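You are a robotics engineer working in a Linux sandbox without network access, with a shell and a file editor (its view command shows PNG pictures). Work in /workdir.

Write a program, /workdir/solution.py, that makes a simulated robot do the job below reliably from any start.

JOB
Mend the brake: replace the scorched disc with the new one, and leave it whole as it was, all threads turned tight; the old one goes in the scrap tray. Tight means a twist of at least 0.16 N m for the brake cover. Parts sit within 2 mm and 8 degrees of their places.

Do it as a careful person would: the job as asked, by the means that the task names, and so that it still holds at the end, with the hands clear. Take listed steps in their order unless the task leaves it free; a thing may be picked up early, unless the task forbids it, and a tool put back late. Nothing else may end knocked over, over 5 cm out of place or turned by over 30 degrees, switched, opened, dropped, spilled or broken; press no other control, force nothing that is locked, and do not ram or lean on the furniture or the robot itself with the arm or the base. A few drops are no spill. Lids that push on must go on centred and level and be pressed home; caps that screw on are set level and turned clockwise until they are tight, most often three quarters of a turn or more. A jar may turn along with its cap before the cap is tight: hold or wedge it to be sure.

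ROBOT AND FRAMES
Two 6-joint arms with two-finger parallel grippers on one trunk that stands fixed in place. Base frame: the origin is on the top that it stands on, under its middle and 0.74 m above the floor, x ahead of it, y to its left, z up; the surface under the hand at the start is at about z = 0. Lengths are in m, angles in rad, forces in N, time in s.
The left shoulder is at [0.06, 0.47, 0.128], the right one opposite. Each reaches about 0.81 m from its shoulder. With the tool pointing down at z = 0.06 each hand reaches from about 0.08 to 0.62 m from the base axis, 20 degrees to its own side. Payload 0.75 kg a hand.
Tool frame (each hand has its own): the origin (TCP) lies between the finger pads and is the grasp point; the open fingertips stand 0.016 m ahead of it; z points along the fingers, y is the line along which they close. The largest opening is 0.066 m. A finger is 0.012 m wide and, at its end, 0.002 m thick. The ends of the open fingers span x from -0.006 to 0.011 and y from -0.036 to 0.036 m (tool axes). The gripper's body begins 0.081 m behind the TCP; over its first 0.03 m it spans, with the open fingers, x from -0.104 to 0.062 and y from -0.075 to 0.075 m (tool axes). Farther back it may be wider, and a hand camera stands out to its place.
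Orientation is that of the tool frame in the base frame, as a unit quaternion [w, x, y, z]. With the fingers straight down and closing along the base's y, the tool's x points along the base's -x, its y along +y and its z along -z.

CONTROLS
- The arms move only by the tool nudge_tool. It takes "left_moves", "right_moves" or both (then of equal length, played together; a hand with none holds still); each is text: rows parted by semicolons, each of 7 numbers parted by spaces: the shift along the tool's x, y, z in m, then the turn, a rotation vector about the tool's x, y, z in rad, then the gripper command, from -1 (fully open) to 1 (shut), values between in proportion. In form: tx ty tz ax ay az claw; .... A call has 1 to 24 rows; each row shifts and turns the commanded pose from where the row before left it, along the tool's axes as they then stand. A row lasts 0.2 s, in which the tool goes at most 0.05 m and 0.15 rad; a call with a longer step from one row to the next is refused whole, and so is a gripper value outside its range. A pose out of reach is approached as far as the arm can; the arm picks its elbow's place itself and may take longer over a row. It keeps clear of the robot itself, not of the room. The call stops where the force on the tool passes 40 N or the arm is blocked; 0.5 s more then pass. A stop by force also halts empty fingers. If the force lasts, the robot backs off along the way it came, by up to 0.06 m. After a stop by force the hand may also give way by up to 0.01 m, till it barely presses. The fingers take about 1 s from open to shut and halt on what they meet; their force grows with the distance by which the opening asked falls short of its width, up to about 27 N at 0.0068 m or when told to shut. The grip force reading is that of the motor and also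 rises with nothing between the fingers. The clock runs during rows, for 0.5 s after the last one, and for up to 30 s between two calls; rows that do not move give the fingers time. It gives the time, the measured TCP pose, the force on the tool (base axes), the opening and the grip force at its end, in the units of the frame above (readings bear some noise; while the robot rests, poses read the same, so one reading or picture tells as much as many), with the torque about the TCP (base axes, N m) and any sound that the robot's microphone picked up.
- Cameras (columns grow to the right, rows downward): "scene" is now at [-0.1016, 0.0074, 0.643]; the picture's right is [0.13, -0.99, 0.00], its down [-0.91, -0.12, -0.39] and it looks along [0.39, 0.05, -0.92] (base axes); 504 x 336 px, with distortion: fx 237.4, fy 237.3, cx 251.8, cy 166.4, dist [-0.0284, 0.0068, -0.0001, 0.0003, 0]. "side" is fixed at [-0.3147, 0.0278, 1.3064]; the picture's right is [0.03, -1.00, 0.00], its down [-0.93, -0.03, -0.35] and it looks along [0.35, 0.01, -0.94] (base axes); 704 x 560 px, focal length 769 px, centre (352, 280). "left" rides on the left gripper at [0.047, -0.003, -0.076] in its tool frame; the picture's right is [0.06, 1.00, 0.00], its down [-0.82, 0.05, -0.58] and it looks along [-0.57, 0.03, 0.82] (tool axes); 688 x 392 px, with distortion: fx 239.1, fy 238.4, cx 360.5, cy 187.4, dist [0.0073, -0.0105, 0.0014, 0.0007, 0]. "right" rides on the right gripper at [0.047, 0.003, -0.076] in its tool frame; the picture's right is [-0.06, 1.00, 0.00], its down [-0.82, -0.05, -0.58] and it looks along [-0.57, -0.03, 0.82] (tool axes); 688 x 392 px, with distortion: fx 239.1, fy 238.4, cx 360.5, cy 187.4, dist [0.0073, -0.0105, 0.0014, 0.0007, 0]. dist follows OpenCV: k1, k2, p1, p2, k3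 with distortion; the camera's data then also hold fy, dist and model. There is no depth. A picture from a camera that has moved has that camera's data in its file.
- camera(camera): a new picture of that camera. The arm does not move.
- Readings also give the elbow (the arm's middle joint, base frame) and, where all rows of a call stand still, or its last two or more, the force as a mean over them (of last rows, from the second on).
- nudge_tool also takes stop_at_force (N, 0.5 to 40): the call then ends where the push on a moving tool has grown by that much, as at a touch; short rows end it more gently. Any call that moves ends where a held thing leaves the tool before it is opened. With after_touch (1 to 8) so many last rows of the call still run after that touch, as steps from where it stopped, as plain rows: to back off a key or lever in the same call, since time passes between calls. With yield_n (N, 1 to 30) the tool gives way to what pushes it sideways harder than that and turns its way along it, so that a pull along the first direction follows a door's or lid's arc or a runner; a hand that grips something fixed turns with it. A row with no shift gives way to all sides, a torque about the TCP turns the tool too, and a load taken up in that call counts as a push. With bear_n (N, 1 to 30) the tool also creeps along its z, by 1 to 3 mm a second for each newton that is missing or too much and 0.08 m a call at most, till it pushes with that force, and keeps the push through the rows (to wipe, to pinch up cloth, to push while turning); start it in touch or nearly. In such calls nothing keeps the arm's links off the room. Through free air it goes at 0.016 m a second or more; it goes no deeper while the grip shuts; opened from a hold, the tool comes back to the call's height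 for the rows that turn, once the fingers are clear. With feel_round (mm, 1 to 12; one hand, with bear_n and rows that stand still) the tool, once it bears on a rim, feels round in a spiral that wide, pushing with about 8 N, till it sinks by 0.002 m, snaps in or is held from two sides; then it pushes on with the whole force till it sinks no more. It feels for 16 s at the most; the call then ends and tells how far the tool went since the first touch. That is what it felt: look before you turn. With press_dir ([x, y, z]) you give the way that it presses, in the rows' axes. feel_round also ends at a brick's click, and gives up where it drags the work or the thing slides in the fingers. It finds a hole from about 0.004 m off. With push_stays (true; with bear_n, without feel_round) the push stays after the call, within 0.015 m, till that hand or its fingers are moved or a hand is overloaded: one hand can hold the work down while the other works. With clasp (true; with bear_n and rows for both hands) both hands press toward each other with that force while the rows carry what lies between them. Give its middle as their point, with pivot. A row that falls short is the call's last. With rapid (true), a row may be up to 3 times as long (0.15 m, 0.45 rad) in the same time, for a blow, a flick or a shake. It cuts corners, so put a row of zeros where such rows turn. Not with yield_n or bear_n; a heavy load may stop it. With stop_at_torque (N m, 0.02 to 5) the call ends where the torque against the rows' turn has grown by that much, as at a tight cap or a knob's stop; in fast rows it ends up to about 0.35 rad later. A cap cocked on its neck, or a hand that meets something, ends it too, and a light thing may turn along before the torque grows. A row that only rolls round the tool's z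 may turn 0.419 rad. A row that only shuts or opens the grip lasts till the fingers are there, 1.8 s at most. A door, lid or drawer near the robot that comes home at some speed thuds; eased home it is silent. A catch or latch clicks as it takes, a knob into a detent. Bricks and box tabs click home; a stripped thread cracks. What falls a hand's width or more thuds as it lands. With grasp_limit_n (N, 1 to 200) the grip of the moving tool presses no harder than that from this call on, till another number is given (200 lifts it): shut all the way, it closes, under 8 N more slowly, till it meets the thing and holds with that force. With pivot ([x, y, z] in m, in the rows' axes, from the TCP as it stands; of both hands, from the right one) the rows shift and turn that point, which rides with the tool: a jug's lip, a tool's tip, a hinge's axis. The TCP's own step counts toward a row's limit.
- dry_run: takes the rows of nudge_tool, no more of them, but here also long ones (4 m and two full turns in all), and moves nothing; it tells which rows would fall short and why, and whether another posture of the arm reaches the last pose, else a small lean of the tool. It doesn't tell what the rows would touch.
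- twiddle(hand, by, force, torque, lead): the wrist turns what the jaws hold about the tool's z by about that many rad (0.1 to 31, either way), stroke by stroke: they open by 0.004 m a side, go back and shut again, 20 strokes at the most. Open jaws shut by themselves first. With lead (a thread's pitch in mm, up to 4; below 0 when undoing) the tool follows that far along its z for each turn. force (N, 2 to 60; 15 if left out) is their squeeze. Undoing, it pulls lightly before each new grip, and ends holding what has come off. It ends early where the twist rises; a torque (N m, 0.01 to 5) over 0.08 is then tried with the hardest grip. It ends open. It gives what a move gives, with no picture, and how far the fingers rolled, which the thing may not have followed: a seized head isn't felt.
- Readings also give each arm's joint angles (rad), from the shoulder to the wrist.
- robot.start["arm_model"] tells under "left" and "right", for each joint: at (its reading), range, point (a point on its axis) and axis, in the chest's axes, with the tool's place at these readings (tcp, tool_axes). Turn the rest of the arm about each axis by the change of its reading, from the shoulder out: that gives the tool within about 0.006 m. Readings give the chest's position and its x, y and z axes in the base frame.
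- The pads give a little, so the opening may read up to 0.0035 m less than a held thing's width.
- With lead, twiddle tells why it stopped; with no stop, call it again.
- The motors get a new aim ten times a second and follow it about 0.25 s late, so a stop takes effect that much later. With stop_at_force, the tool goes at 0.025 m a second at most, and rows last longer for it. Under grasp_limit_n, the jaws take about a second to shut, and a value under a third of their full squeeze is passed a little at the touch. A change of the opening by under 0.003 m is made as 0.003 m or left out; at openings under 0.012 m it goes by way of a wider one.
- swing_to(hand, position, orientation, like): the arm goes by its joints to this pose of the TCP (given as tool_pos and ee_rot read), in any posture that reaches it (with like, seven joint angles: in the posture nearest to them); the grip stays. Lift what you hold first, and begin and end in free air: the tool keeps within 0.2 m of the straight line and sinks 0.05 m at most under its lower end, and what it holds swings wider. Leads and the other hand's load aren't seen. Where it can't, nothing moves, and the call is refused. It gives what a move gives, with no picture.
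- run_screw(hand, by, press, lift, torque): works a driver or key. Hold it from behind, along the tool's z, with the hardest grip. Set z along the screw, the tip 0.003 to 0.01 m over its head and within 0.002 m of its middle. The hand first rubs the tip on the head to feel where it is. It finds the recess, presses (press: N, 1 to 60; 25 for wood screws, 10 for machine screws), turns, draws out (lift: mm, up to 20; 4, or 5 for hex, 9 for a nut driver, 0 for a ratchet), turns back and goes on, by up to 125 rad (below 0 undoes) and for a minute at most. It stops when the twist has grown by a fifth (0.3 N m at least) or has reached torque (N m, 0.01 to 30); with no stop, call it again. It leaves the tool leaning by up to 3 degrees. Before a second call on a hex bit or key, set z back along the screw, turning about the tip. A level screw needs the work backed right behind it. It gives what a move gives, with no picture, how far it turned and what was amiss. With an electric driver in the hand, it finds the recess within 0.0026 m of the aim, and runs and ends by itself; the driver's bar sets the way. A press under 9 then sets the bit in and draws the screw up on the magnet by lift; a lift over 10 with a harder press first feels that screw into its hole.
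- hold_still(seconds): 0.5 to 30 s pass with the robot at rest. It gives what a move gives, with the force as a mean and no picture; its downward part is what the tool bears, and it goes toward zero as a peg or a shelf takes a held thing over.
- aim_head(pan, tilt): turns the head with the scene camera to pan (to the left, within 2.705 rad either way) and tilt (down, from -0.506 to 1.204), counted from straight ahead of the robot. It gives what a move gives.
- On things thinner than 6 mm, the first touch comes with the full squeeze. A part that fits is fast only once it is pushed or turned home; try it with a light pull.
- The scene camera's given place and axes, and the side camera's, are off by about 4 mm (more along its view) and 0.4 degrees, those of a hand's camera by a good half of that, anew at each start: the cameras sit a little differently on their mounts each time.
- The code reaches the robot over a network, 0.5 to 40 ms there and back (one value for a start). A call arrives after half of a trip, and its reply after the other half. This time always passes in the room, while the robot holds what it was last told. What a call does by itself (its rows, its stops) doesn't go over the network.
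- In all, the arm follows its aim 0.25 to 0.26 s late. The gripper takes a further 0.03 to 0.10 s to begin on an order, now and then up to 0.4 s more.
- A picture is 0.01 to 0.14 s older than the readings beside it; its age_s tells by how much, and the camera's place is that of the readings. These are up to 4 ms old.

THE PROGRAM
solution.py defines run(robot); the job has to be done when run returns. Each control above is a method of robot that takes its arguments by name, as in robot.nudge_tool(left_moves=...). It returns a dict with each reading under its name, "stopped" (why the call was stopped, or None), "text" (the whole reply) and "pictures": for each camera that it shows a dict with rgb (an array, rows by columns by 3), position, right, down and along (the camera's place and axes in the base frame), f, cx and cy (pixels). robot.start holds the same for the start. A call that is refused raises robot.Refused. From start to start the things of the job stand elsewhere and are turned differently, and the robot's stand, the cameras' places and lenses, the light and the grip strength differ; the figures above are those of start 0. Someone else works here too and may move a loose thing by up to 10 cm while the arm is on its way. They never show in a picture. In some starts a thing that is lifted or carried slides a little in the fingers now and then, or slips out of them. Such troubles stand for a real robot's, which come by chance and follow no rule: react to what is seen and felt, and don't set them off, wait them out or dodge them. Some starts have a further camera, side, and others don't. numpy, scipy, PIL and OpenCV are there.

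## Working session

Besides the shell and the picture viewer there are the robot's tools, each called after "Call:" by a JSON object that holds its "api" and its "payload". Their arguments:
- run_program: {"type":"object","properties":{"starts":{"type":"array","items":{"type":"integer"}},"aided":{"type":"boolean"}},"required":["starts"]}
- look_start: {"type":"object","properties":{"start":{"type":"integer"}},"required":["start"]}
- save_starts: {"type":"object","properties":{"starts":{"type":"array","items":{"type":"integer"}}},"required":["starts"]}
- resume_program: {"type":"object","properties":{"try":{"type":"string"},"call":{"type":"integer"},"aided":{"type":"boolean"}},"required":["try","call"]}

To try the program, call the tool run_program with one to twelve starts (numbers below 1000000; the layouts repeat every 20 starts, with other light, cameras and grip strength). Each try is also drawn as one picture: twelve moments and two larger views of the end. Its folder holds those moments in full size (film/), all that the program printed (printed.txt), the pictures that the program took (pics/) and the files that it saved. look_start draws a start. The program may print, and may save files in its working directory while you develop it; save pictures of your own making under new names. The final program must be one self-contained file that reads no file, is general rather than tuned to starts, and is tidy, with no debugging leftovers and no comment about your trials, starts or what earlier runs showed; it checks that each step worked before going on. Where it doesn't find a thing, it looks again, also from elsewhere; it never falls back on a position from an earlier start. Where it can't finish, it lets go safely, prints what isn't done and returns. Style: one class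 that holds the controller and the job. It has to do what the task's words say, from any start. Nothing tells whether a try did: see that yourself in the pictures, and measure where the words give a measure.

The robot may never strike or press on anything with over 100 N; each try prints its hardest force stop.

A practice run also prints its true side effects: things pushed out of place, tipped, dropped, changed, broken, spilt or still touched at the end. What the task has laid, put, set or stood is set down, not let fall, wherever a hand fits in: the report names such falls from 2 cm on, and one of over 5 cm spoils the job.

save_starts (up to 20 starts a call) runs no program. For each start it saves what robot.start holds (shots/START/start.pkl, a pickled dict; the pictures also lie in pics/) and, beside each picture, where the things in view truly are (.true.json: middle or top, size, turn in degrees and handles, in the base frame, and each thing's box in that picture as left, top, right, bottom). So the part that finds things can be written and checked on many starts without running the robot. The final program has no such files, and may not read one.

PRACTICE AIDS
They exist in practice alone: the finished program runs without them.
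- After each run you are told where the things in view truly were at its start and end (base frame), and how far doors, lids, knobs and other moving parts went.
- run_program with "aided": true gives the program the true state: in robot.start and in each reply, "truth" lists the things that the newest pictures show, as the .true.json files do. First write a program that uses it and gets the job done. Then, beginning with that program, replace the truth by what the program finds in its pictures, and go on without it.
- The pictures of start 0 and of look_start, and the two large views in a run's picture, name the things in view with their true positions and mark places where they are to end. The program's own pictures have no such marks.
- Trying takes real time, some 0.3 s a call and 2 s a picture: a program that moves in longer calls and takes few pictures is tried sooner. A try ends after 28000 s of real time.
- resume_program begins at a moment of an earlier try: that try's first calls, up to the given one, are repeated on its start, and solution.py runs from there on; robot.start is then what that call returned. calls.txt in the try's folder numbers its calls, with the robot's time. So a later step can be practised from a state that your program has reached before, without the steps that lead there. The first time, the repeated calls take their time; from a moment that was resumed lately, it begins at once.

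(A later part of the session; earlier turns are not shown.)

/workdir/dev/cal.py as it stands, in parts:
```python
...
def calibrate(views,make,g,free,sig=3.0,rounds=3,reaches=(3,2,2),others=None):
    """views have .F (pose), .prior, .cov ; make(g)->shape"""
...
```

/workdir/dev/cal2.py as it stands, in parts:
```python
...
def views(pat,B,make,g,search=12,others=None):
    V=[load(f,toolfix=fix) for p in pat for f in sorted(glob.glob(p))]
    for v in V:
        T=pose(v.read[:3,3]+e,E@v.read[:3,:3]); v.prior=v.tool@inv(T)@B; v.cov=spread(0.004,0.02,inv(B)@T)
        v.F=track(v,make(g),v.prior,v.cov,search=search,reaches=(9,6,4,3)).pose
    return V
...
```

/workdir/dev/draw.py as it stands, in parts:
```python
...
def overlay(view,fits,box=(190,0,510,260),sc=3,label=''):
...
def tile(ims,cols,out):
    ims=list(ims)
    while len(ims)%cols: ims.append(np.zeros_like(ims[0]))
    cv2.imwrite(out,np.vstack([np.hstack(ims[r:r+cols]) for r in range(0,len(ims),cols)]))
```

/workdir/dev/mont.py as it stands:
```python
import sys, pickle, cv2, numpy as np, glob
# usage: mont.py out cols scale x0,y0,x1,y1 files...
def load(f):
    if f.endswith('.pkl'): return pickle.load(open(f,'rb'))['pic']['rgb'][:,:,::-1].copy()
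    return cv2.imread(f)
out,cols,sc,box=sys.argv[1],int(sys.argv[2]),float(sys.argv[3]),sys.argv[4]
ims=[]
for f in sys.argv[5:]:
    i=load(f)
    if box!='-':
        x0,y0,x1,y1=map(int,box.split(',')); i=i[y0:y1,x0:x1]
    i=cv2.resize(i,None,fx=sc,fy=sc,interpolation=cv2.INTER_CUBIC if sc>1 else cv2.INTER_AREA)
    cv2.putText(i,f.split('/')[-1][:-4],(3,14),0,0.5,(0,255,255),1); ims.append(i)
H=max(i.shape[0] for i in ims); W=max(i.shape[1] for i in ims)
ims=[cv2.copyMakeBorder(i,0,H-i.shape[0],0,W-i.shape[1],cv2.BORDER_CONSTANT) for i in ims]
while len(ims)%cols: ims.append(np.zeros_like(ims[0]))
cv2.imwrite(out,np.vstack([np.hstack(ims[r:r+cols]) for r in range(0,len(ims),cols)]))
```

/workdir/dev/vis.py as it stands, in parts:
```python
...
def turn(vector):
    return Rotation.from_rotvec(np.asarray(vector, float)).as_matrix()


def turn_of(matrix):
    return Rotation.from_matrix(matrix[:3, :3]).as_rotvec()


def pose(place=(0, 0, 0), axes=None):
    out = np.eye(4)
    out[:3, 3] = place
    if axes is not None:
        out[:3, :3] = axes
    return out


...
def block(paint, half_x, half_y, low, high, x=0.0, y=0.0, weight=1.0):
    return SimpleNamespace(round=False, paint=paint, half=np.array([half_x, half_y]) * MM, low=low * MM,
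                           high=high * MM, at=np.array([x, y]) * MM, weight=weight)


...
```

Call:
{"api": "run_program", "payload": {"starts": [0,1,2,3,4,5,6,7,8,9], "aided": true}}

```text
start 0: the program ran to its end; ended at 8 s after 87 calls; force stops 0; side effects: none; picture: runs/012_start0/film.png
truly, at the start (base frame, m): disc middle [0.059, 0.17, 0.011], turned 77.0 degrees; brake cover middle [0.205, 0.07, 0.086], turned -90.0 degrees; brake tray top [0.136, -0.147, 0.004], turned -105.0 degrees; brake leaflet middle [0.486, 0.053, 0.133], turned -101.0 degrees; scrap tray middle [0.136, -0.147, 0.014], turned -105.0 degrees
truly, at the end (base frame, m): disc middle [0.059, 0.17, 0.011], turned 77.0 degrees; brake cover middle [0.205, 0.07, 0.086], turned -90.0 degrees; brake tray top [0.136, -0.147, 0.004], turned -105.0 degrees; scrap tray middle [0.136, -0.147, 0.014], turned -105.0 degrees; brake leaflet middle [0.486, 0.053, 0.133], turned -101.0 degrees
 -1.59] [ 169. -332.  219.]
['stopped', 'text', 'taken', 'truth', 'pictures']
left [0.155, 0.02, 0.121]  -3.0:ok -2.5:ok -2.0:ok -1.5:ok -1.0:ok -0.5:ok 0.0:ok 0.5:ok 1.0:ok 1.5:ok 2.0: row 1 (row 1: joint 6 at its end (1 is at the shoulder); sh 2.5: row 1 (row 1: joint 6 at its end (1 is at the shoulder); sh 3.0: row 1 (row 1: joint 6 at its end (1 is at the shoulder); sh
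left [0.058, 0.1, 0.022]  -3.0:ok -2.5: row 1 (row 1: the arm would meet the robot's body; short by -2.0: row 1 (row 1: the arm would meet the robot's body; short by -1.5:ok -1.0:ok -0.5:ok 0.0:ok 0.5:ok 1.0:ok 1.5:ok 2.0: row 1 (row 1: joint 6 at its end (1 is at the shoulder); sh 2.5: row 1 (row 1: joint 6 at its end (1 is at the shoulder); sh 3.0: row 1 (row 1: joint 6 at its end (1 is at the shoulder); sh
left [0.0, 0.1, 0.022]  -3.0: row 1 (row 1: the arm would meet the robot's body; short by -2.5:ok -2.0: row 1 (row 1: the arm would meet the robot's body; short by -1.5: row 1 (row 1: the arm would meet the robot's body; short by -1.0:ok -0.5: row 1 (row 1: the arm would meet the robot's body; short by 0.0: row 1 (row 1: the arm would meet the robot's body; short by 0.5: row 1 (row 1: the arm would meet the robot's body; short by 1.0:ok 1.5: row 1 (row 1: joint 6 at its end (1 is at the shoulder); sh 2.0: row 1 (row 1: joint 6 at its end (1 is at the shoulder); sh 2.5: row 1 (row 1: joint 6 at its end (1 is at the shoulder); sh 3.0: row 1 (row 1: joint 6 at its end (1 is at the shoulder); sh
left [-0.05, 0.12, 0.022]  -3.0:ok -2.5:ok -2.0:ok -1.5: row 1 (row 1: the arm would meet the robot's body; short by -1.0:ok -0.5:ok 0.0:ok 0.5:ok 1.0:ok 1.5: row 1 (row 1: joint 6 at its end (1 is at the shoulder); sh 2.0: row 1 (row 1: joint 6 at its end (1 is at the shoulder); sh 2.5: row 1 (row 1: joint 6 at its end (1 is at the shoulder); sh 3.0: row 1 (row 1: joint 6 at its end (1 is at the shoulder); sh
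right [0.155, -0.03, 0.121]  -3.0: row 1 (row 1: joint 6 at its end (1 is at the shoulder); sh -2.5: row 1 (row 1: joint 6 at its end (1 is at the shoulder); sh -2.0: row 1 (row 1: joint 6 at its end (1 is at the shoulder); sh -1.5:ok -1.0:ok -0.5:ok 0.0:ok 0.5:ok 1.0:ok 1.5:ok 2.0:ok 2.5:ok 3.0:ok
left [0.11, 0.0, 0.121]  -3.0:ok -2.5:ok -2.0:ok -1.5:ok -1.0:ok -0.5:ok 0.0:ok 0.5:ok 1.0:ok 1.5:ok 2.0: row 1 (row 1: joint 6 at its end (1 is at the shoulder); sh 2.5: row 1 (row 1: joint 6 at its end (1 is at the shoulder); sh 3.0: row 1 (row 1: joint 6 at its end (1 is at the shoulder); sh

start 1: the program ran to its end; ended at 8 s after 9 calls; force stops 0; side effects: none; picture: runs/012_start1/film.png
truly, at the start (base frame, m): disc middle [0.292, 0.144, 0.011], turned 61.0 degrees; brake cover middle [0.255, 0.02, 0.086], turned -90.0 degrees; brake tray top [0.158, -0.181, 0.004], turned -115.0 degrees; brake leaflet middle [0.518, 0.121, 0.133], turned -84.0 degrees; scrap tray middle [0.158, -0.181, 0.014], turned -115.0 degrees
truly, at the end (base frame, m): disc middle [0.292, 0.144, 0.011], turned 61.0 degrees; brake cover middle [0.255, 0.02, 0.086], turned -90.0 degrees; brake tray top [0.158, -0.181, 0.004], turned -115.0 degrees; scrap tray middle [0.158, -0.181, 0.014], turned -115.0 degrees; brake leaflet middle [0.518, 0.121, 0.133], turned -84.0 degrees
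left 0.94 0.92 [-0.04 -0.02 -0.03 -0.97 -0.75 -1.35] [169. 331. 220.]
right 0.9 1.0 [-0.1  -0.04 -0.08 -5.13 -3.65  2.4 ] [ 169. -332.  218.]

start 2: the program ran to its end; ended at 8 s after 9 calls; force stops 0; side effects: none; picture: runs/012_start2/film.png
truly, at the start (base frame, m): disc middle [0.146, 0.113, 0.011], turned -116.0 degrees; brake cover middle [0.255, 0.02, 0.086], turned -90.0 degrees; brake tray top [0.17, -0.147, 0.004], turned -91.0 degrees; brake leaflet middle [0.43, 0.125, 0.133], turned -83.0 degrees; scrap tray middle [0.17, -0.147, 0.014], turned -91.0 degrees
truly, at the end (base frame, m): disc middle [0.146, 0.113, 0.011], turned -116.0 degrees; brake cover middle [0.255, 0.02, 0.086], turned -90.0 degrees; brake tray top [0.17, -0.147, 0.004], turned -91.0 degrees; scrap tray middle [0.17, -0.147, 0.014], turned -91.0 degrees; brake leaflet middle [0.43, 0.125, 0.133], turned -83.0 degrees
left 0.97 1.0 [-0.02  0.01  0.05 -0.74 -0.13  1.04] [170. 331. 221.]
right 0.99 1.0 [-0.   -0.02  0.03  0.3  -0.75 -0.6 ] [ 170. -331.  220.]

start 3: the program ran to its end; ended at 8 s after 9 calls; force stops 0; side effects: none; picture: runs/012_start3/film.png
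truly, at the start (base frame, m): disc middle [0.262, 0.269, 0.011], turned -150.0 degrees; brake cover middle [0.205, 0.07, 0.086], turned -90.0 degrees; brake tray top [0.162, -0.138, 0.004], turned -76.0 degrees; brake leaflet middle [0.468, 0.037, 0.133], turned -96.0 degrees; scrap tray middle [0.162, -0.138, 0.014], turned -76.0 degrees
truly, at the end (base frame, m): disc middle [0.262, 0.269, 0.011], turned -150.0 degrees; brake cover middle [0.205, 0.07, 0.086], turned -90.0 degrees; brake tray top [0.162, -0.138, 0.004], turned -76.0 degrees; scrap tray middle [0.162, -0.138, 0.014], turned -76.0 degrees; brake leaflet middle [0.468, 0.037, 0.133], turned -96.0 degrees
left 1.0 1.0 [ 0.03 -0.04 -0.06 -0.18 -0.28 -2.12] [170. 330. 219.]
right 1.0 0.97 [ 0.01  0.02 -0.02  1.04  1.1   0.39] [ 169. -331.  221.]

start 4: the program ran to its end; ended at 8 s after 9 calls; force stops 0; side effects: none; picture: runs/012_start4/film.png
truly, at the start (base frame, m): disc middle [0.199, 0.181, 0.011], turned 51.0 degrees; brake cover middle [0.205, -0.03, 0.086], turned -90.0 degrees; brake tray top [0.097, -0.163, 0.004], turned -112.0 degrees; brake leaflet middle [0.422, -0.032, 0.133], turned -91.0 degrees; scrap tray middle [0.097, -0.163, 0.014], turned -112.0 degrees
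truly, at the end (base frame, m): disc middle [0.199, 0.181, 0.011], turned 51.0 degrees; brake cover middle [0.205, -0.03, 0.086], turned -90.0 degrees; brake tray top [0.097, -0.163, 0.004], turned -112.0 degrees; scrap tray middle [0.097, -0.163, 0.014], turned -112.0 degrees; brake leaflet middle [0.422, -0.032, 0.133], turned -91.0 degrees
left 0.97 1.0 [ 0.01  0.02  0.   -0.01  1.33  0.62] [170. 331. 220.]
right 0.99 1.0 [-0.01 -0.07  0.04 -2.94 -0.94 -1.01] [ 170. -331.  220.]

start 5: the program ran to its end; ended at 7 s after 9 calls; force stops 0; side effects: none; picture: runs/012_start5/film.png
truly, at the start (base frame, m): disc middle [0.155, 0.197, 0.011], turned -177.0 degrees; brake cover middle [0.155, -0.03, 0.086], turned -90.0 degrees; brake tray top [0.201, -0.293, 0.004], turned -89.0 degrees; brake leaflet middle [0.428, 0.029, 0.133], turned -103.0 degrees; scrap tray middle [0.201, -0.293, 0.014], turned -89.0 degrees
truly, at the end (base frame, m): disc middle [0.155, 0.197, 0.011], turned -177.0 degrees; brake cover middle [0.155, -0.03, 0.086], turned -90.0 degrees; brake tray top [0.201, -0.293, 0.004], turned -89.0 degrees; scrap tray middle [0.201, -0.293, 0.014], turned -89.0 degrees; brake leaflet middle [0.428, 0.029, 0.133], turned -103.0 degrees
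left 0.86 1.0 [ 0.05  0.03  0.1   1.36 -1.81 -0.43] [169. 332. 220.]
right 0.99 1.0 [-0.    0.01  0.01  0.01 -0.38  0.83] [ 170. -330.  220.]

start 6: the program ran to its end; ended at 8 s after 9 calls; force stops 0; side effects: none; picture: runs/012_start6/film.png
truly, at the start (base frame, m): disc middle [0.221, 0.19, 0.011], turned 70.0 degrees; brake cover middle [0.155, 0.02, 0.086], turned -90.0 degrees; brake tray top [0.175, -0.239, 0.004], turned -95.0 degrees; brake leaflet middle [0.398, -0.015, 0.133], turned -84.0 degrees; scrap tray middle [0.175, -0.239, 0.014], turned -95.0 degrees
truly, at the end (base frame, m): disc middle [0.221, 0.19, 0.011], turned 70.0 degrees; brake cover middle [0.155, 0.02, 0.086], turned -90.0 degrees; brake tray top [0.175, -0.239, 0.004], turned -95.0 degrees; scrap tray middle [0.175, -0.239, 0.014], turned -95.0 degrees; brake leaflet middle [0.398, -0.015, 0.133], turned -84.0 degrees
left 0.92 1.0 [-0.01  0.    0.08 -1.24 -1.56 -1.17] [169. 330. 220.]
right 0.97 0.99 [-0.03 -0.02  0.13 -0.77 -2.99 -0.73] [ 169. -331.  220.]

start 7: the program ran to its end; ended at 7 s after 9 calls; force stops 0; side effects: none; picture: runs/012_start7/film.png
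truly, at the start (base frame, m): disc middle [0.098, 0.172, 0.011], turned -104.0 degrees; brake cover middle [0.205, 0.07, 0.086], turned -90.0 degrees; brake tray top [0.126, -0.131, 0.004], turned -59.0 degrees; brake leaflet middle [0.461, 0.024, 0.133], turned -87.0 degrees; scrap tray middle [0.126, -0.131, 0.014], turned -59.0 degrees
truly, at the end (base frame, m): disc middle [0.098, 0.172, 0.011], turned -104.0 degrees; brake cover middle [0.205, 0.07, 0.086], turned -90.0 degrees; brake tray top [0.126, -0.131, 0.004], turned -59.0 degrees; scrap tray middle [0.126, -0.131, 0.014], turned -59.0 degrees; brake leaflet middle [0.461, 0.024, 0.133], turned -87.0 degrees
left 0.94 1.0 [-0.06  0.06 -0.01  0.83 -0.47  0.94] [170. 331. 220.]
right 0.99 1.0 [-0.    0.05  0.01  2.72 -2.57  1.3 ] [ 169. -331.  221.]

start 8: the program ran to its end; ended at 7 s after 9 calls; force stops 0; side effects: none; picture: runs/012_start8/film.png
truly, at the start (base frame, m): disc middle [0.176, 0.234, 0.011], turned -4.0 degrees; brake cover middle [0.155, 0.02, 0.086], turned -90.0 degrees; brake tray top [0.084, -0.242, 0.004], turned -57.0 degrees; brake leaflet middle [0.377, 0.027, 0.133], turned -75.0 degrees; scrap tray middle [0.084, -0.242, 0.014], turned -57.0 degrees
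truly, at the end (base frame, m): disc middle [0.176, 0.234, 0.011], turned -4.0 degrees; brake cover middle [0.155, 0.02, 0.086], turned -90.0 degrees; brake tray top [0.084, -0.242, 0.004], turned -57.0 degrees; scrap tray middle [0.084, -0.242, 0.014], turned -57.0 degrees; brake leaflet middle [0.377, 0.027, 0.133], turned -75.0 degrees
left 0.62 0.67 [ 0.09  0.17  0.28  1.41 -1.06 -0.22] [168. 330. 220.]
right 1.0 1.0 [-0.   -0.02 -0.04 -1.55 -0.98 -0.54] [ 170. -331.  220.]

start 9: the program ran to its end; ended at 7 s after 9 calls; force stops 0; side effects: none; picture: runs/012_start9/film.png
truly, at the start (base frame, m): disc middle [0.058, 0.1, 0.011], turned 77.0 degrees; brake cover middle [0.255, 0.02, 0.086], turned -90.0 degrees; brake tray top [0.178, -0.182, 0.004], turned -108.0 degrees; brake leaflet middle [0.521, 0.043, 0.133], turned -91.0 degrees; scrap tray middle [0.178, -0.182, 0.014], turned -108.0 degrees
truly, at the end (base frame, m): disc middle [0.058, 0.1, 0.011], turned 77.0 degrees; brake cover middle [0.255, 0.02, 0.086], turned -90.0 degrees; brake tray top [0.178, -0.182, 0.004], turned -108.0 degrees; scrap tray middle [0.178, -0.182, 0.014], turned -108.0 degrees
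left 0.83 1.0 [ 0.07 -0.    0.02  0.8   0.1  -2.64] [170. 331. 220.]
right 0.83 0.83 [ 0.02 -0.07  0.05 -2.42  3.43 -2.24] [ 169. -332.  219.]
```

Call:
{"api": "run_program", "payload": {"starts": [10,11,12,13,14,15,16,17,18,19], "aided": true}}

```text
start 10: the program ran to its end; ended at 7 s after 9 calls; force stops 0; side effects: none; picture: runs/013_start10/film.png
truly, at the start (base frame, m): disc middle [0.096, 0.128, 0.011], turned 81.0 degrees; brake cover middle [0.155, -0.03, 0.086], turned -90.0 degrees; brake tray top [0.037, -0.155, 0.004], turned -64.0 degrees; brake leaflet middle [0.418, -0.041, 0.133], turned -102.0 degrees; scrap tray middle [0.037, -0.155, 0.014], turned -64.0 degrees
truly, at the end (base frame, m): disc middle [0.096, 0.128, 0.011], turned 81.0 degrees; brake cover middle [0.155, -0.03, 0.086], turned -90.0 degrees; brake tray top [0.037, -0.155, 0.004], turned -64.0 degrees; scrap tray middle [0.037, -0.155, 0.014], turned -64.0 degrees; brake leaflet middle [0.418, -0.041, 0.133], turned -102.0 degrees
left 0.95 1.0 [ 0.01  0.04  0.05 -0.34 -2.69 -0.05] [169. 332. 220.]
right 0.92 1.0 [ 0.    0.03 -0.04 -0.88 -0.86  1.94] [ 168. -330.  220.]

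start 11: the program ran to its end; ended at 8 s after 9 calls; force stops 0; side effects: none; picture: runs/013_start11/film.png
truly, at the start (base frame, m): disc middle [0.198, 0.188, 0.011], turned 125.0 degrees; brake cover middle [0.255, 0.02, 0.086], turned -90.0 degrees; brake tray top [0.145, -0.199, 0.004], turned -56.0 degrees; brake leaflet middle [0.497, 0.004, 0.133], turned -87.0 degrees; scrap tray middle [0.145, -0.199, 0.014], turned -56.0 degrees
truly, at the end (base frame, m): disc middle [0.198, 0.188, 0.011], turned 125.0 degrees; brake cover middle [0.255, 0.02, 0.086], turned -90.0 degrees; brake tray top [0.145, -0.199, 0.004], turned -56.0 degrees; scrap tray middle [0.145, -0.199, 0.014], turned -56.0 degrees
left 1.0 1.0 [ 0.01 -0.    0.04  1.27 -0.67 -2.59] [169. 330. 220.]
right 0.98 1.0 [ 0.04 -0.08 -0.1   0.64  1.06 -2.36] [ 169. -332.  220.]

start 12: the program ran to its end; ended at 9 s after 87 calls; force stops 0; side effects: none; picture: runs/013_start12/film.png
truly, at the start (base frame, m): disc middle [0.132, 0.186, 0.011], turned -137.0 degrees; brake cover middle [0.155, 0.07, 0.086], turned -90.0 degrees; brake tray top [0.123, -0.126, 0.004], turned -106.0 degrees; brake leaflet middle [0.404, 0.147, 0.133], turned -84.0 degrees; scrap tray middle [0.123, -0.126, 0.014], turned -106.0 degrees
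truly, at the end (base frame, m): disc middle [0.132, 0.186, 0.011], turned -137.0 degrees; brake cover middle [0.155, 0.07, 0.086], turned -90.0 degrees; brake tray top [0.123, -0.126, 0.004], turned -106.0 degrees; scrap tray middle [0.123, -0.126, 0.014], turned -106.0 degrees; brake leaflet middle [0.404, 0.147, 0.133], turned -84.0 degrees
 -3.29] [ 168. -332.  220.]
['stopped', 'text', 'taken', 'truth', 'pictures']
left [0.155, 0.02, 0.121]  -3.0:ok -2.5:ok -2.0:ok -1.5:ok -1.0:ok -0.5:ok 0.0:ok 0.5:ok 1.0:ok 1.5:ok 2.0: row 1 (row 1: joint 6 at its end (1 is at the shoulder); sh 2.5: row 1 (row 1: joint 6 at its end (1 is at the shoulder); sh 3.0: row 1 (row 1: joint 6 at its end (1 is at the shoulder); sh
left [0.058, 0.1, 0.022]  -3.0:ok -2.5: row 1 (row 1: the arm would meet the robot's body; short by -2.0: row 1 (row 1: the arm would meet the robot's body; short by -1.5:ok -1.0:ok -0.5:ok 0.0:ok 0.5:ok 1.0:ok 1.5:ok 2.0: row 1 (row 1: joint 6 at its end (1 is at the shoulder); sh 2.5: row 1 (row 1: joint 6 at its end (1 is at the shoulder); sh 3.0: row 1 (row 1: joint 6 at its end (1 is at the shoulder); sh
left [0.0, 0.1, 0.022]  -3.0: row 1 (row 1: the arm would meet the robot's body; short by -2.5:ok -2.0: row 1 (row 1: the arm would meet the robot's body; short by -1.5: row 1 (row 1: the arm would meet the robot's body; short by -1.0:ok -0.5: row 1 (row 1: the arm would meet the robot's body; short by 0.0: row 1 (row 1: the arm would meet the robot's body; short by 0.5: row 1 (row 1: the arm would meet the robot's body; short by 1.0:ok 1.5: row 1 (row 1: joint 6 at its end (1 is at the shoulder); sh 2.0: row 1 (row 1: joint 6 at its end (1 is at the shoulder); sh 2.5: row 1 (row 1: joint 6 at its end (1 is at the shoulder); sh 3.0: row 1 (row 1: joint 6 at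 its end (1 is at the shoulder); sh
left [-0.05, 0.12, 0.022]  -3.0:ok -2.5:ok -2.0:ok -1.5: row 1 (row 1: the arm would meet the robot's body; short by -1.0:ok -0.5:ok 0.0:ok 0.5:ok 1.0:ok 1.5: row 1 (row 1: joint 6 at its end (1 is at the shoulder); sh 2.0: row 1 (row 1: joint 6 at its end (1 is at the shoulder); sh 2.5: row 1 (row 1: joint 6 at its end (1 is at the shoulder); sh 3.0: row 1 (row 1: joint 6 at its end (1 is at the shoulder); sh
right [0.155, -0.03, 0.121]  -3.0: row 1 (row 1: joint 6 at its end (1 is at the shoulder); sh -2.5: row 1 (row 1: joint 6 at its end (1 is at the shoulder); sh -2.0: row 1 (row 1: joint 6 at its end (1 is at the shoulder); sh -1.5:ok -1.0:ok -0.5:ok 0.0:ok 0.5:ok 1.0:ok 1.5:ok 2.0:ok 2.5:ok 3.0:ok
left [0.11, 0.0, 0.121]  -3.0:ok -2.5:ok -2.0:ok -1.5:ok -1.0:ok -0.5:ok 0.0:ok 0.5:ok 1.0:ok 1.5:ok 2.0: row 1 (row 1: joint 6 at its end (1 is at the shoulder); sh 2.5: row 1 (row 1: joint 6 at its end (1 is at the shoulder); sh 3.0: row 1 (row 1: joint 6 at its end (1 is at the shoulder); sh

start 13: the program ran to its end; ended at 7 s after 9 calls; force stops 0; side effects: none; picture: runs/013_start13/film.png
truly, at the start (base frame, m): disc middle [0.143, 0.278, 0.011], turned 13.0 degrees; brake cover middle [0.155, 0.07, 0.086], turned -90.0 degrees; brake tray top [0.142, -0.149, 0.004], turned -72.0 degrees; brake leaflet middle [0.334, -0.06, 0.133], turned -93.0 degrees
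truly, at the end (base frame, m): disc middle [0.143, 0.278, 0.011], turned 13.0 degrees; brake cover middle [0.155, 0.07, 0.086], turned -90.0 degrees; brake tray top [0.142, -0.149, 0.004], turned -72.0 degrees; scrap tray middle [0.142, -0.149, 0.014], turned -72.0 degrees; brake leaflet middle [0.334, -0.06, 0.133], turned -93.0 degrees
left 1.0 1.0 [-0.02 -0.01  0.   -0.49 -0.12 -0.53] [170. 330. 219.]
right 1.0 0.97 [-0.02 -0.01 -0.17 -1.82  0.37 -0.59] [ 168. -330.  220.]

start 14: the program ran to its end; ended at 7 s after 9 calls; force stops 0; side effects: none; picture: runs/013_start14/film.png
truly, at the start (base frame, m): disc middle [0.055, 0.13, 0.011], turned 29.0 degrees; brake cover middle [0.255, 0.02, 0.086], turned -90.0 degrees; brake tray top [0.258, -0.173, 0.004], turned -101.0 degrees; scrap tray middle [0.258, -0.173, 0.014], turned -101.0 degrees; brake leaflet middle [0.454, 0.02, 0.133], turned -91.0 degrees
truly, at the end (base frame, m): disc middle [0.055, 0.13, 0.011], turned 29.0 degrees; brake cover middle [0.255, 0.02, 0.086], turned -90.0 degrees; brake tray top [0.258, -0.173, 0.004], turned -101.0 degrees; scrap tray middle [0.258, -0.173, 0.014], turned -101.0 degrees; brake leaflet middle [0.454, 0.02, 0.133], turned -91.0 degrees
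left 0.99 1.0 [ 0.    0.03  0.06  0.93 -0.83 -0.76] [170. 330. 220.]
right 0.98 1.0 [-0.01 -0.02 -0.02 -2.36 -3.11  0.38] [ 170. -331.  220.]

start 15: the program ran to its end; ended at 7 s after 9 calls; force stops 0; side effects: none; picture: runs/013_start15/film.png
truly, at the start (base frame, m): disc middle [0.208, 0.104, 0.011], turned 47.0 degrees; brake cover middle [0.155, -0.08, 0.086], turned -90.0 degrees; brake tray top [0.08, -0.239, 0.004], turned -104.0 degrees; brake leaflet middle [0.415, -0.189, 0.133], turned -94.0 degrees; scrap tray middle [0.08, -0.239, 0.014], turned -104.0 degrees
truly, at the end (base frame, m): disc middle [0.208, 0.104, 0.011], turned 47.0 degrees; brake cover middle [0.155, -0.08, 0.086], turned -90.0 degrees; brake tray top [0.08, -0.239, 0.004], turned -104.0 degrees; scrap tray middle [0.08, -0.239, 0.014], turned -104.0 degrees; brake leaflet middle [0.415, -0.189, 0.133], turned -94.0 degrees
left 1.0 1.0 [ 0.01  0.02  0.    0.47 -0.87 -0.1 ] [170. 330. 219.]
right 1.0 1.0 [-0.02  0.03  0.07  1.06 -0.49  2.  ] [ 170. -330.  219.]

start 16: the program ran to its end; ended at 8 s after 9 calls; force stops 0; side effects: none; picture: runs/013_start16/film.png
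truly, at the start (base frame, m): disc middle [0.098, 0.108, 0.011], turned -1.0 degrees; brake cover middle [0.155, -0.03, 0.086], turned -90.0 degrees; brake tray top [0.116, -0.238, 0.004], turned -103.0 degrees; brake leaflet middle [0.357, 0.079, 0.133], turned -95.0 degrees; scrap tray middle [0.116, -0.238, 0.014], turned -103.0 degrees
truly, at the end (base frame, m): disc middle [0.098, 0.108, 0.011], turned -1.0 degrees; brake cover middle [0.155, -0.03, 0.086], turned -90.0 degrees; brake tray top [0.116, -0.238, 0.004], turned -103.0 degrees; scrap tray middle [0.116, -0.238, 0.014], turned -103.0 degrees; brake leaflet middle [0.357, 0.079, 0.133], turned -95.0 degrees
left 1.0 1.0 [ 0.01  0.04  0.04  0.96 -1.22  2.12] [169. 332. 219.]
right 1.0 1.0 [ 0.01  0.09 -0.03  4.21 -0.22  1.8 ] [ 170. -330.  220.]

start 17: the program ran to its end; ended at 8 s after 9 calls; force stops 0; side effects: none; picture: runs/013_start17/film.png
truly, at the start (base frame, m): disc middle [0.176, 0.256, 0.011], turned 15.0 degrees; brake cover middle [0.155, 0.07, 0.086], turned -90.0 degrees; brake tray top [0.147, -0.135, 0.004], turned -117.0 degrees; brake leaflet middle [0.391, -0.006, 0.133], turned -88.0 degrees; scrap tray middle [0.147, -0.135, 0.014], turned -117.0 degrees
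truly, at the end (base frame, m): disc middle [0.176, 0.256, 0.011], turned 15.0 degrees; brake cover middle [0.155, 0.07, 0.086], turned -90.0 degrees; brake tray top [0.147, -0.135, 0.004], turned -117.0 degrees; scrap tray middle [0.147, -0.135, 0.014], turned -117.0 degrees; brake leaflet middle [0.391, -0.006, 0.133], turned -88.0 degrees
left 1.0 1.0 [-0.02  0.01 -0.01  0.27 -2.01  0.45] [170. 330. 220.]
right 1.0 1.0 [-0.02 -0.01  0.15  0.56  2.57 -1.09] [ 167. -333.  217.]

start 18: the program ran to its end; ended at 8 s after 9 calls; force stops 0; side effects: none; picture: runs/013_start18/film.png
truly, at the start (base frame, m): disc middle [0.218, 0.203, 0.011], turned 42.0 degrees; brake cover middle [0.205, 0.02, 0.086], turned -90.0 degrees; brake tray top [0.288, -0.233, 0.004], turned -92.0 degrees; brake leaflet middle [0.426, 0.088, 0.133], turned -86.0 degrees; scrap tray middle [0.288, -0.233, 0.014], turned -92.0 degrees
truly, at the end (base frame, m): disc middle [0.218, 0.203, 0.011], turned 42.0 degrees; brake cover middle [0.205, 0.02, 0.086], turned -90.0 degrees; brake tray top [0.288, -0.233, 0.004], turned -92.0 degrees; scrap tray middle [0.288, -0.233, 0.014], turned -92.0 degrees; brake leaflet middle [0.426, 0.088, 0.133], turned -86.0 degrees
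left 0.95 1.0 [-0.02  0.02  0.06  0.55 -1.5   1.29] [169. 331. 221.]
right 1.0 1.0 [ 0.01  0.02 -0.01  1.21  1.25  0.15] [ 169. -330.  220.]

start 19: the program ran to its end; ended at 8 s after 9 calls; force stops 0; side effects: none; picture: runs/013_start19/film.png
truly, at the start (base frame, m): disc middle [0.16, 0.22, 0.011], turned 170.0 degrees; brake cover middle [0.205, 0.02, 0.086], turned -90.0 degrees; brake tray top [0.063, -0.174, 0.004], turned -99.0 degrees; brake leaflet middle [0.43, 0.123, 0.133], turned -77.0 degrees; scrap tray middle [0.063, -0.174, 0.014], turned -99.0 degrees
truly, at the end (base frame, m): disc middle [0.16, 0.22, 0.011], turned 170.0 degrees; brake cover middle [0.205, 0.02, 0.086], turned -90.0 degrees; brake tray top [0.063, -0.174, 0.004], turned -99.0 degrees; scrap tray middle [0.063, -0.174, 0.014], turned -99.0 degrees; brake leaflet middle [0.43, 0.123, 0.133], turned -77.0 degrees
left 1.0 1.0 [-0.01 -0.03  0.13 -0.25 -1.23 -0.55] [170. 331. 221.]
right 0.94 1.0 [ 0.03  0.03 -0.02  2.82  0.74 -0.84] [ 170. -332.  220.]
```

```bash
cd /workdir; python3 dev/mont.py v/a.png 4 0.92 - runs/012_start{0,2,8,9}/sc.pkl runs/013_start{10,13,14,16}/sc.pkl; python3 dev/mont.py v/b.png 2 1.3 - runs/012_start8/left.pkl runs/012_start9/right.pkl; python3 -c "
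import cv2,numpy as np
a=cv2.imread('v/a.png');b=cv2.imread('v/b.png');b=cv2.resize(b,(a.shape[1],int(b.shape[0]*a.shape[1]/b.shape[1])));cv2.imwrite('v/a.png',np.vstack([a,b]))"
```

```text
(no output)
```

View /workdir/v/a.png

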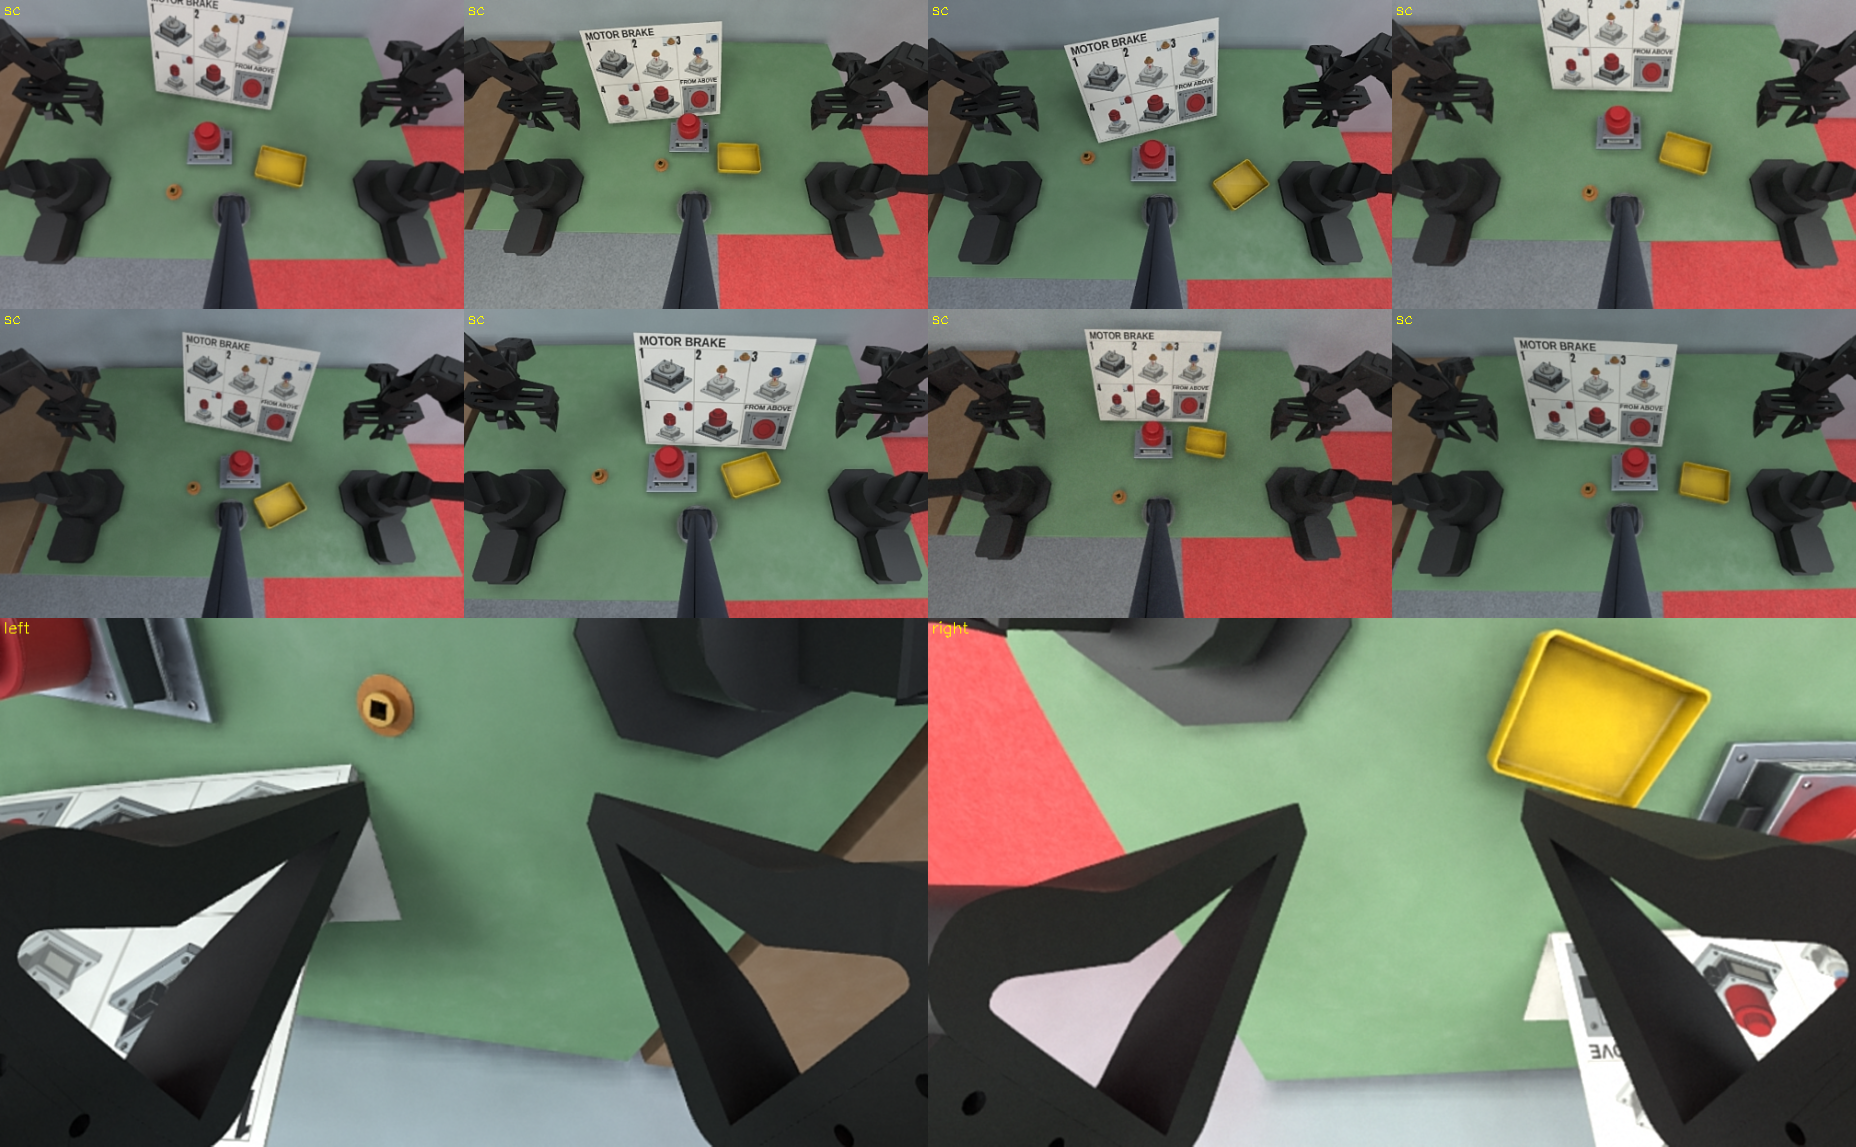

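```bash
cd /workdir; cat > dev/cal3.py <<'E'
from cal2 import *
def house(G):
    s=[block(METAL,G.bx,G.by,G.bz-0.05,G.bz),block(DARK,44,44,G.bz,G.tl,weight=0),block(METAL,G.tx,G.tx,G.tl,54,weight=0.2),block(DARK,G.qx,(G.qy-40)/2,12,G.qz,0,-(G.qy+40)/2,weight=0.3)]
    for i in (-1,1):
        for j in (-1,1):
            s+=[rod(DARK,1.5,G.az,G.az+0.05,i*G.ax,j*G.ay),rod(METAL,3.8,G.bz,G.az,i*G.ax,j*G.ay,weight=0)]
            s+=[rod(DARK,1.1,G.cz,G.cz+0.05,i*G.cx,j*G.cx),rod(METAL,3.2,54,G.cz,i*G.cx,j*G.cx,weight=0)]
    return s
def core(G): return [rod(METAL,G.nr,54,G.nz,weight=0.3),rod(METAL,2.4,G.nz,80,G.px,0,weight=0.2),rod(METAL,2.4,G.nz,80,-G.px,0,weight=0.2),block(METAL,G.sh,G.sh,G.nz,G.sz,weight=0.3)]
g=dict(bx=60,by=70,bz=8.5,tx=45.6,tl=46.5,ax=48.25,ay=58.3,az=12.8,cx=38.25,cz=56.9,qx=13.8,qy=63.2,qz=40,nr=33.4,nz=60.5,px=27.7,sh=6,sz=72.4)
def mk(g): G=SimpleNamespace(**g); return house(G)+core(G)
V=views(['runs/010_start0/e*.pkl'],B,mk,g)
fr=[k for k in g if k not in('cx',)]
g=calibrate(V,mk,g,fr,reaches=(4,3),rounds=3); g=calibrate(V,mk,g,fr,rounds=3)
ims=[overlay(V[k],[V[k].fit],sc=2.3,box=(230,20,470,220),label=V[k].name) for k in (1,3,10)]
def mm(g): G=SimpleNamespace(**g); return [rod(METAL,G.R,G.fz-0.05,G.fz),rod(BLUE,G.r,G.fz,G.z),rod(DARK,G.ri,G.z,G.z+0.05,weight=0.5)]+[block(None,(32.3-G.nx)/2,G.nw,G.fz-0.1,G.fz+0.05,s*(32.3+G.nx)/2,weight=3) for s in (1,-1)]
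g2=dict(R=32,fz=4,r=22,z=28,ri=13.6,nw=3.2,nx=24)
V=views(['runs/010_start0/p0*.pkl','runs/010_start0/g7.pkl'],pose([0.299,0.184,0]),mm,g2,20)
fr=[k for k in g2 if k not in('r','z')]
g2=calibrate(V,mm,g2,fr,reaches=(4,3),rounds=4); g2=calibrate(V,mm,g2,fr,rounds=3)
for v in V: W=v.read@inv(v.tool)@v.F; print(v.name,np.degrees(turn_of(W)).round(1),(W[:3,3]*1000).round(1))
ims+=[overlay(V[k],[V[k].fit],sc=2.3,box=(230,20,470,220),label=V[k].name) for k in (0,2,6)]
def md(g): G=SimpleNamespace(**g); return [rod(ORANGE,23,G.f0,G.fz),rod(ORANGE,G.r,G.fz,G.z-0.1),rod(BRASS,G.r,G.z-0.1,G.z-0.05,weight=0.5),block(DARK,G.h,G.h,G.z-0.05,G.z,weight=2)]
g3=dict(f0=0,fz=4,r=12,z=21,h=6.5)
V=views(['runs/010_start0/n0*.pkl'],pose([0.059,0.17,0],turn([0,0,np.radians(77)])),md,g3,20)
fr=['f0','fz','r','h']
g3=calibrate(V,md,g3,fr,reaches=(4,3),rounds=4); g3=calibrate(V,md,g3,fr,rounds=3)
for v in V: W=v.read@inv(v.tool)@v.F; print(v.name,np.degrees(turn_of(W)).round(1),(W[:3,3]*1000).round(1))
ims+=[overlay(V[k],[V[k].fit] if k<3 else [],sc=3.45,box=(270,60,430,193),label=V[k].name) for k in (0,1,2)]
ims=[cv2.resize(i,(552,460)) for i in ims]
tile(ims,3,'v/a.png')
E
time python3 dev/cal3.py
```

```text
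bx=60.05(0.10) by=70.04(0.10) bz=8.74(0.28) tx=45.32(0.05) tl=45.99(0.28) ax=48.26(0.08) ay=58.34(0.08) az=12.82(0.24) cz=56.94(0.12) qx=13.83(0.09) qy=63.19(0.12) qz=39.86(0.31) nr=33.36(0.04) nz=60.11(0.17) px=27.72(0.08) sh=6.00(0.06) sz=72.69(0.40)
score [0.93 0.88 0.9  0.78 0.88 0.89 0.94 0.89 0.94 0.9  0.89 0.94] rms 0.444
bx=60.05(0.10) by=70.05(0.10) bz=8.68(0.28) tx=45.24(0.05) tl=45.77(0.28) ax=48.27(0.08) ay=58.35(0.08) az=12.75(0.24) cz=56.88(0.11) qx=13.84(0.09) qy=63.21(0.12) qz=39.77(0.30) nr=33.38(0.04) nz=59.98(0.17) px=27.71(0.07) sh=6.00(0.06) sz=73.36(0.36)
score [0.94 0.9  0.91 0.82 0.88 0.89 0.95 0.9  0.94 0.91 0.89 0.96] rms 0.412
R=32.36(0.04) fz=6.45(0.14) ri=13.67(0.03) nw=2.88(0.03) nx=24.72(0.05)
score [0.95 0.85 0.95 0.98 0.72 0.98 0.98] rms 0.302
R=32.36(0.04) fz=6.46(0.14) ri=13.66(0.03) nw=2.88(0.03) nx=24.72(0.05)
score [0.95 0.85 0.95 0.98 0.71 0.99 0.98] rms 0.277
p00 [-2.6 -1.8  1.6] [298.2 172.9   0.7]
p01 [-1.9 -2.2  2.2] [299.3 175.1  -2.3]
p02 [-2.4 -1.6  1.7] [297.3 173.2   0.4]
p03 [-2.7 -1.8  1.6] [297.8 173.2   1. ]
p04 [-2.7 -1.6  1.9] [297.9 173.3   1.1]
p05 [-3.2 -0.8  0.9] [292.4 170.3   1.2]
g7 [-2.7 -1.9  1.7] [297.5 174.    0.9]
f0=1.03(0.20) fz=3.57(0.23) r=12.63(0.04) h=6.30(0.02)
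score [0.96 0.96 0.96 0.96 0.91 0.78 0.96 0.93] rms 0.283
f0=1.03(0.20) fz=3.50(0.23) r=12.63(0.04) h=6.29(0.02)
score [0.97 0.96 0.96 0.95 0.91 0.76 0.96 0.93] rms 0.277
n00 [-2.6  2.4 78.3] [ 46.5 156.5   2.2]
n01 [-2.6  2.3 78.3] [ 46.8 157.1   2.2]
n02 [-2.9  1.1 78.5] [ 52.9 158.4   1.7]
n03 [-3.   2.6 78.3] [ 46.8 157.7   2.7]
n04 [-3.   2.8 78.3] [ 47.3 157.4   2.8]
n05 [-2.3  3.1 78.2] [ 45.9 159.    6.4]
n06 [-2.9  2.5 78.3] [ 47.6 157.6  -0.5]
n07 [-2.3  2.2 78.3] [ 46.6 157.2   2. ]
real	0m10.861s
user	0m10.817s
sys	0m0.301s
```

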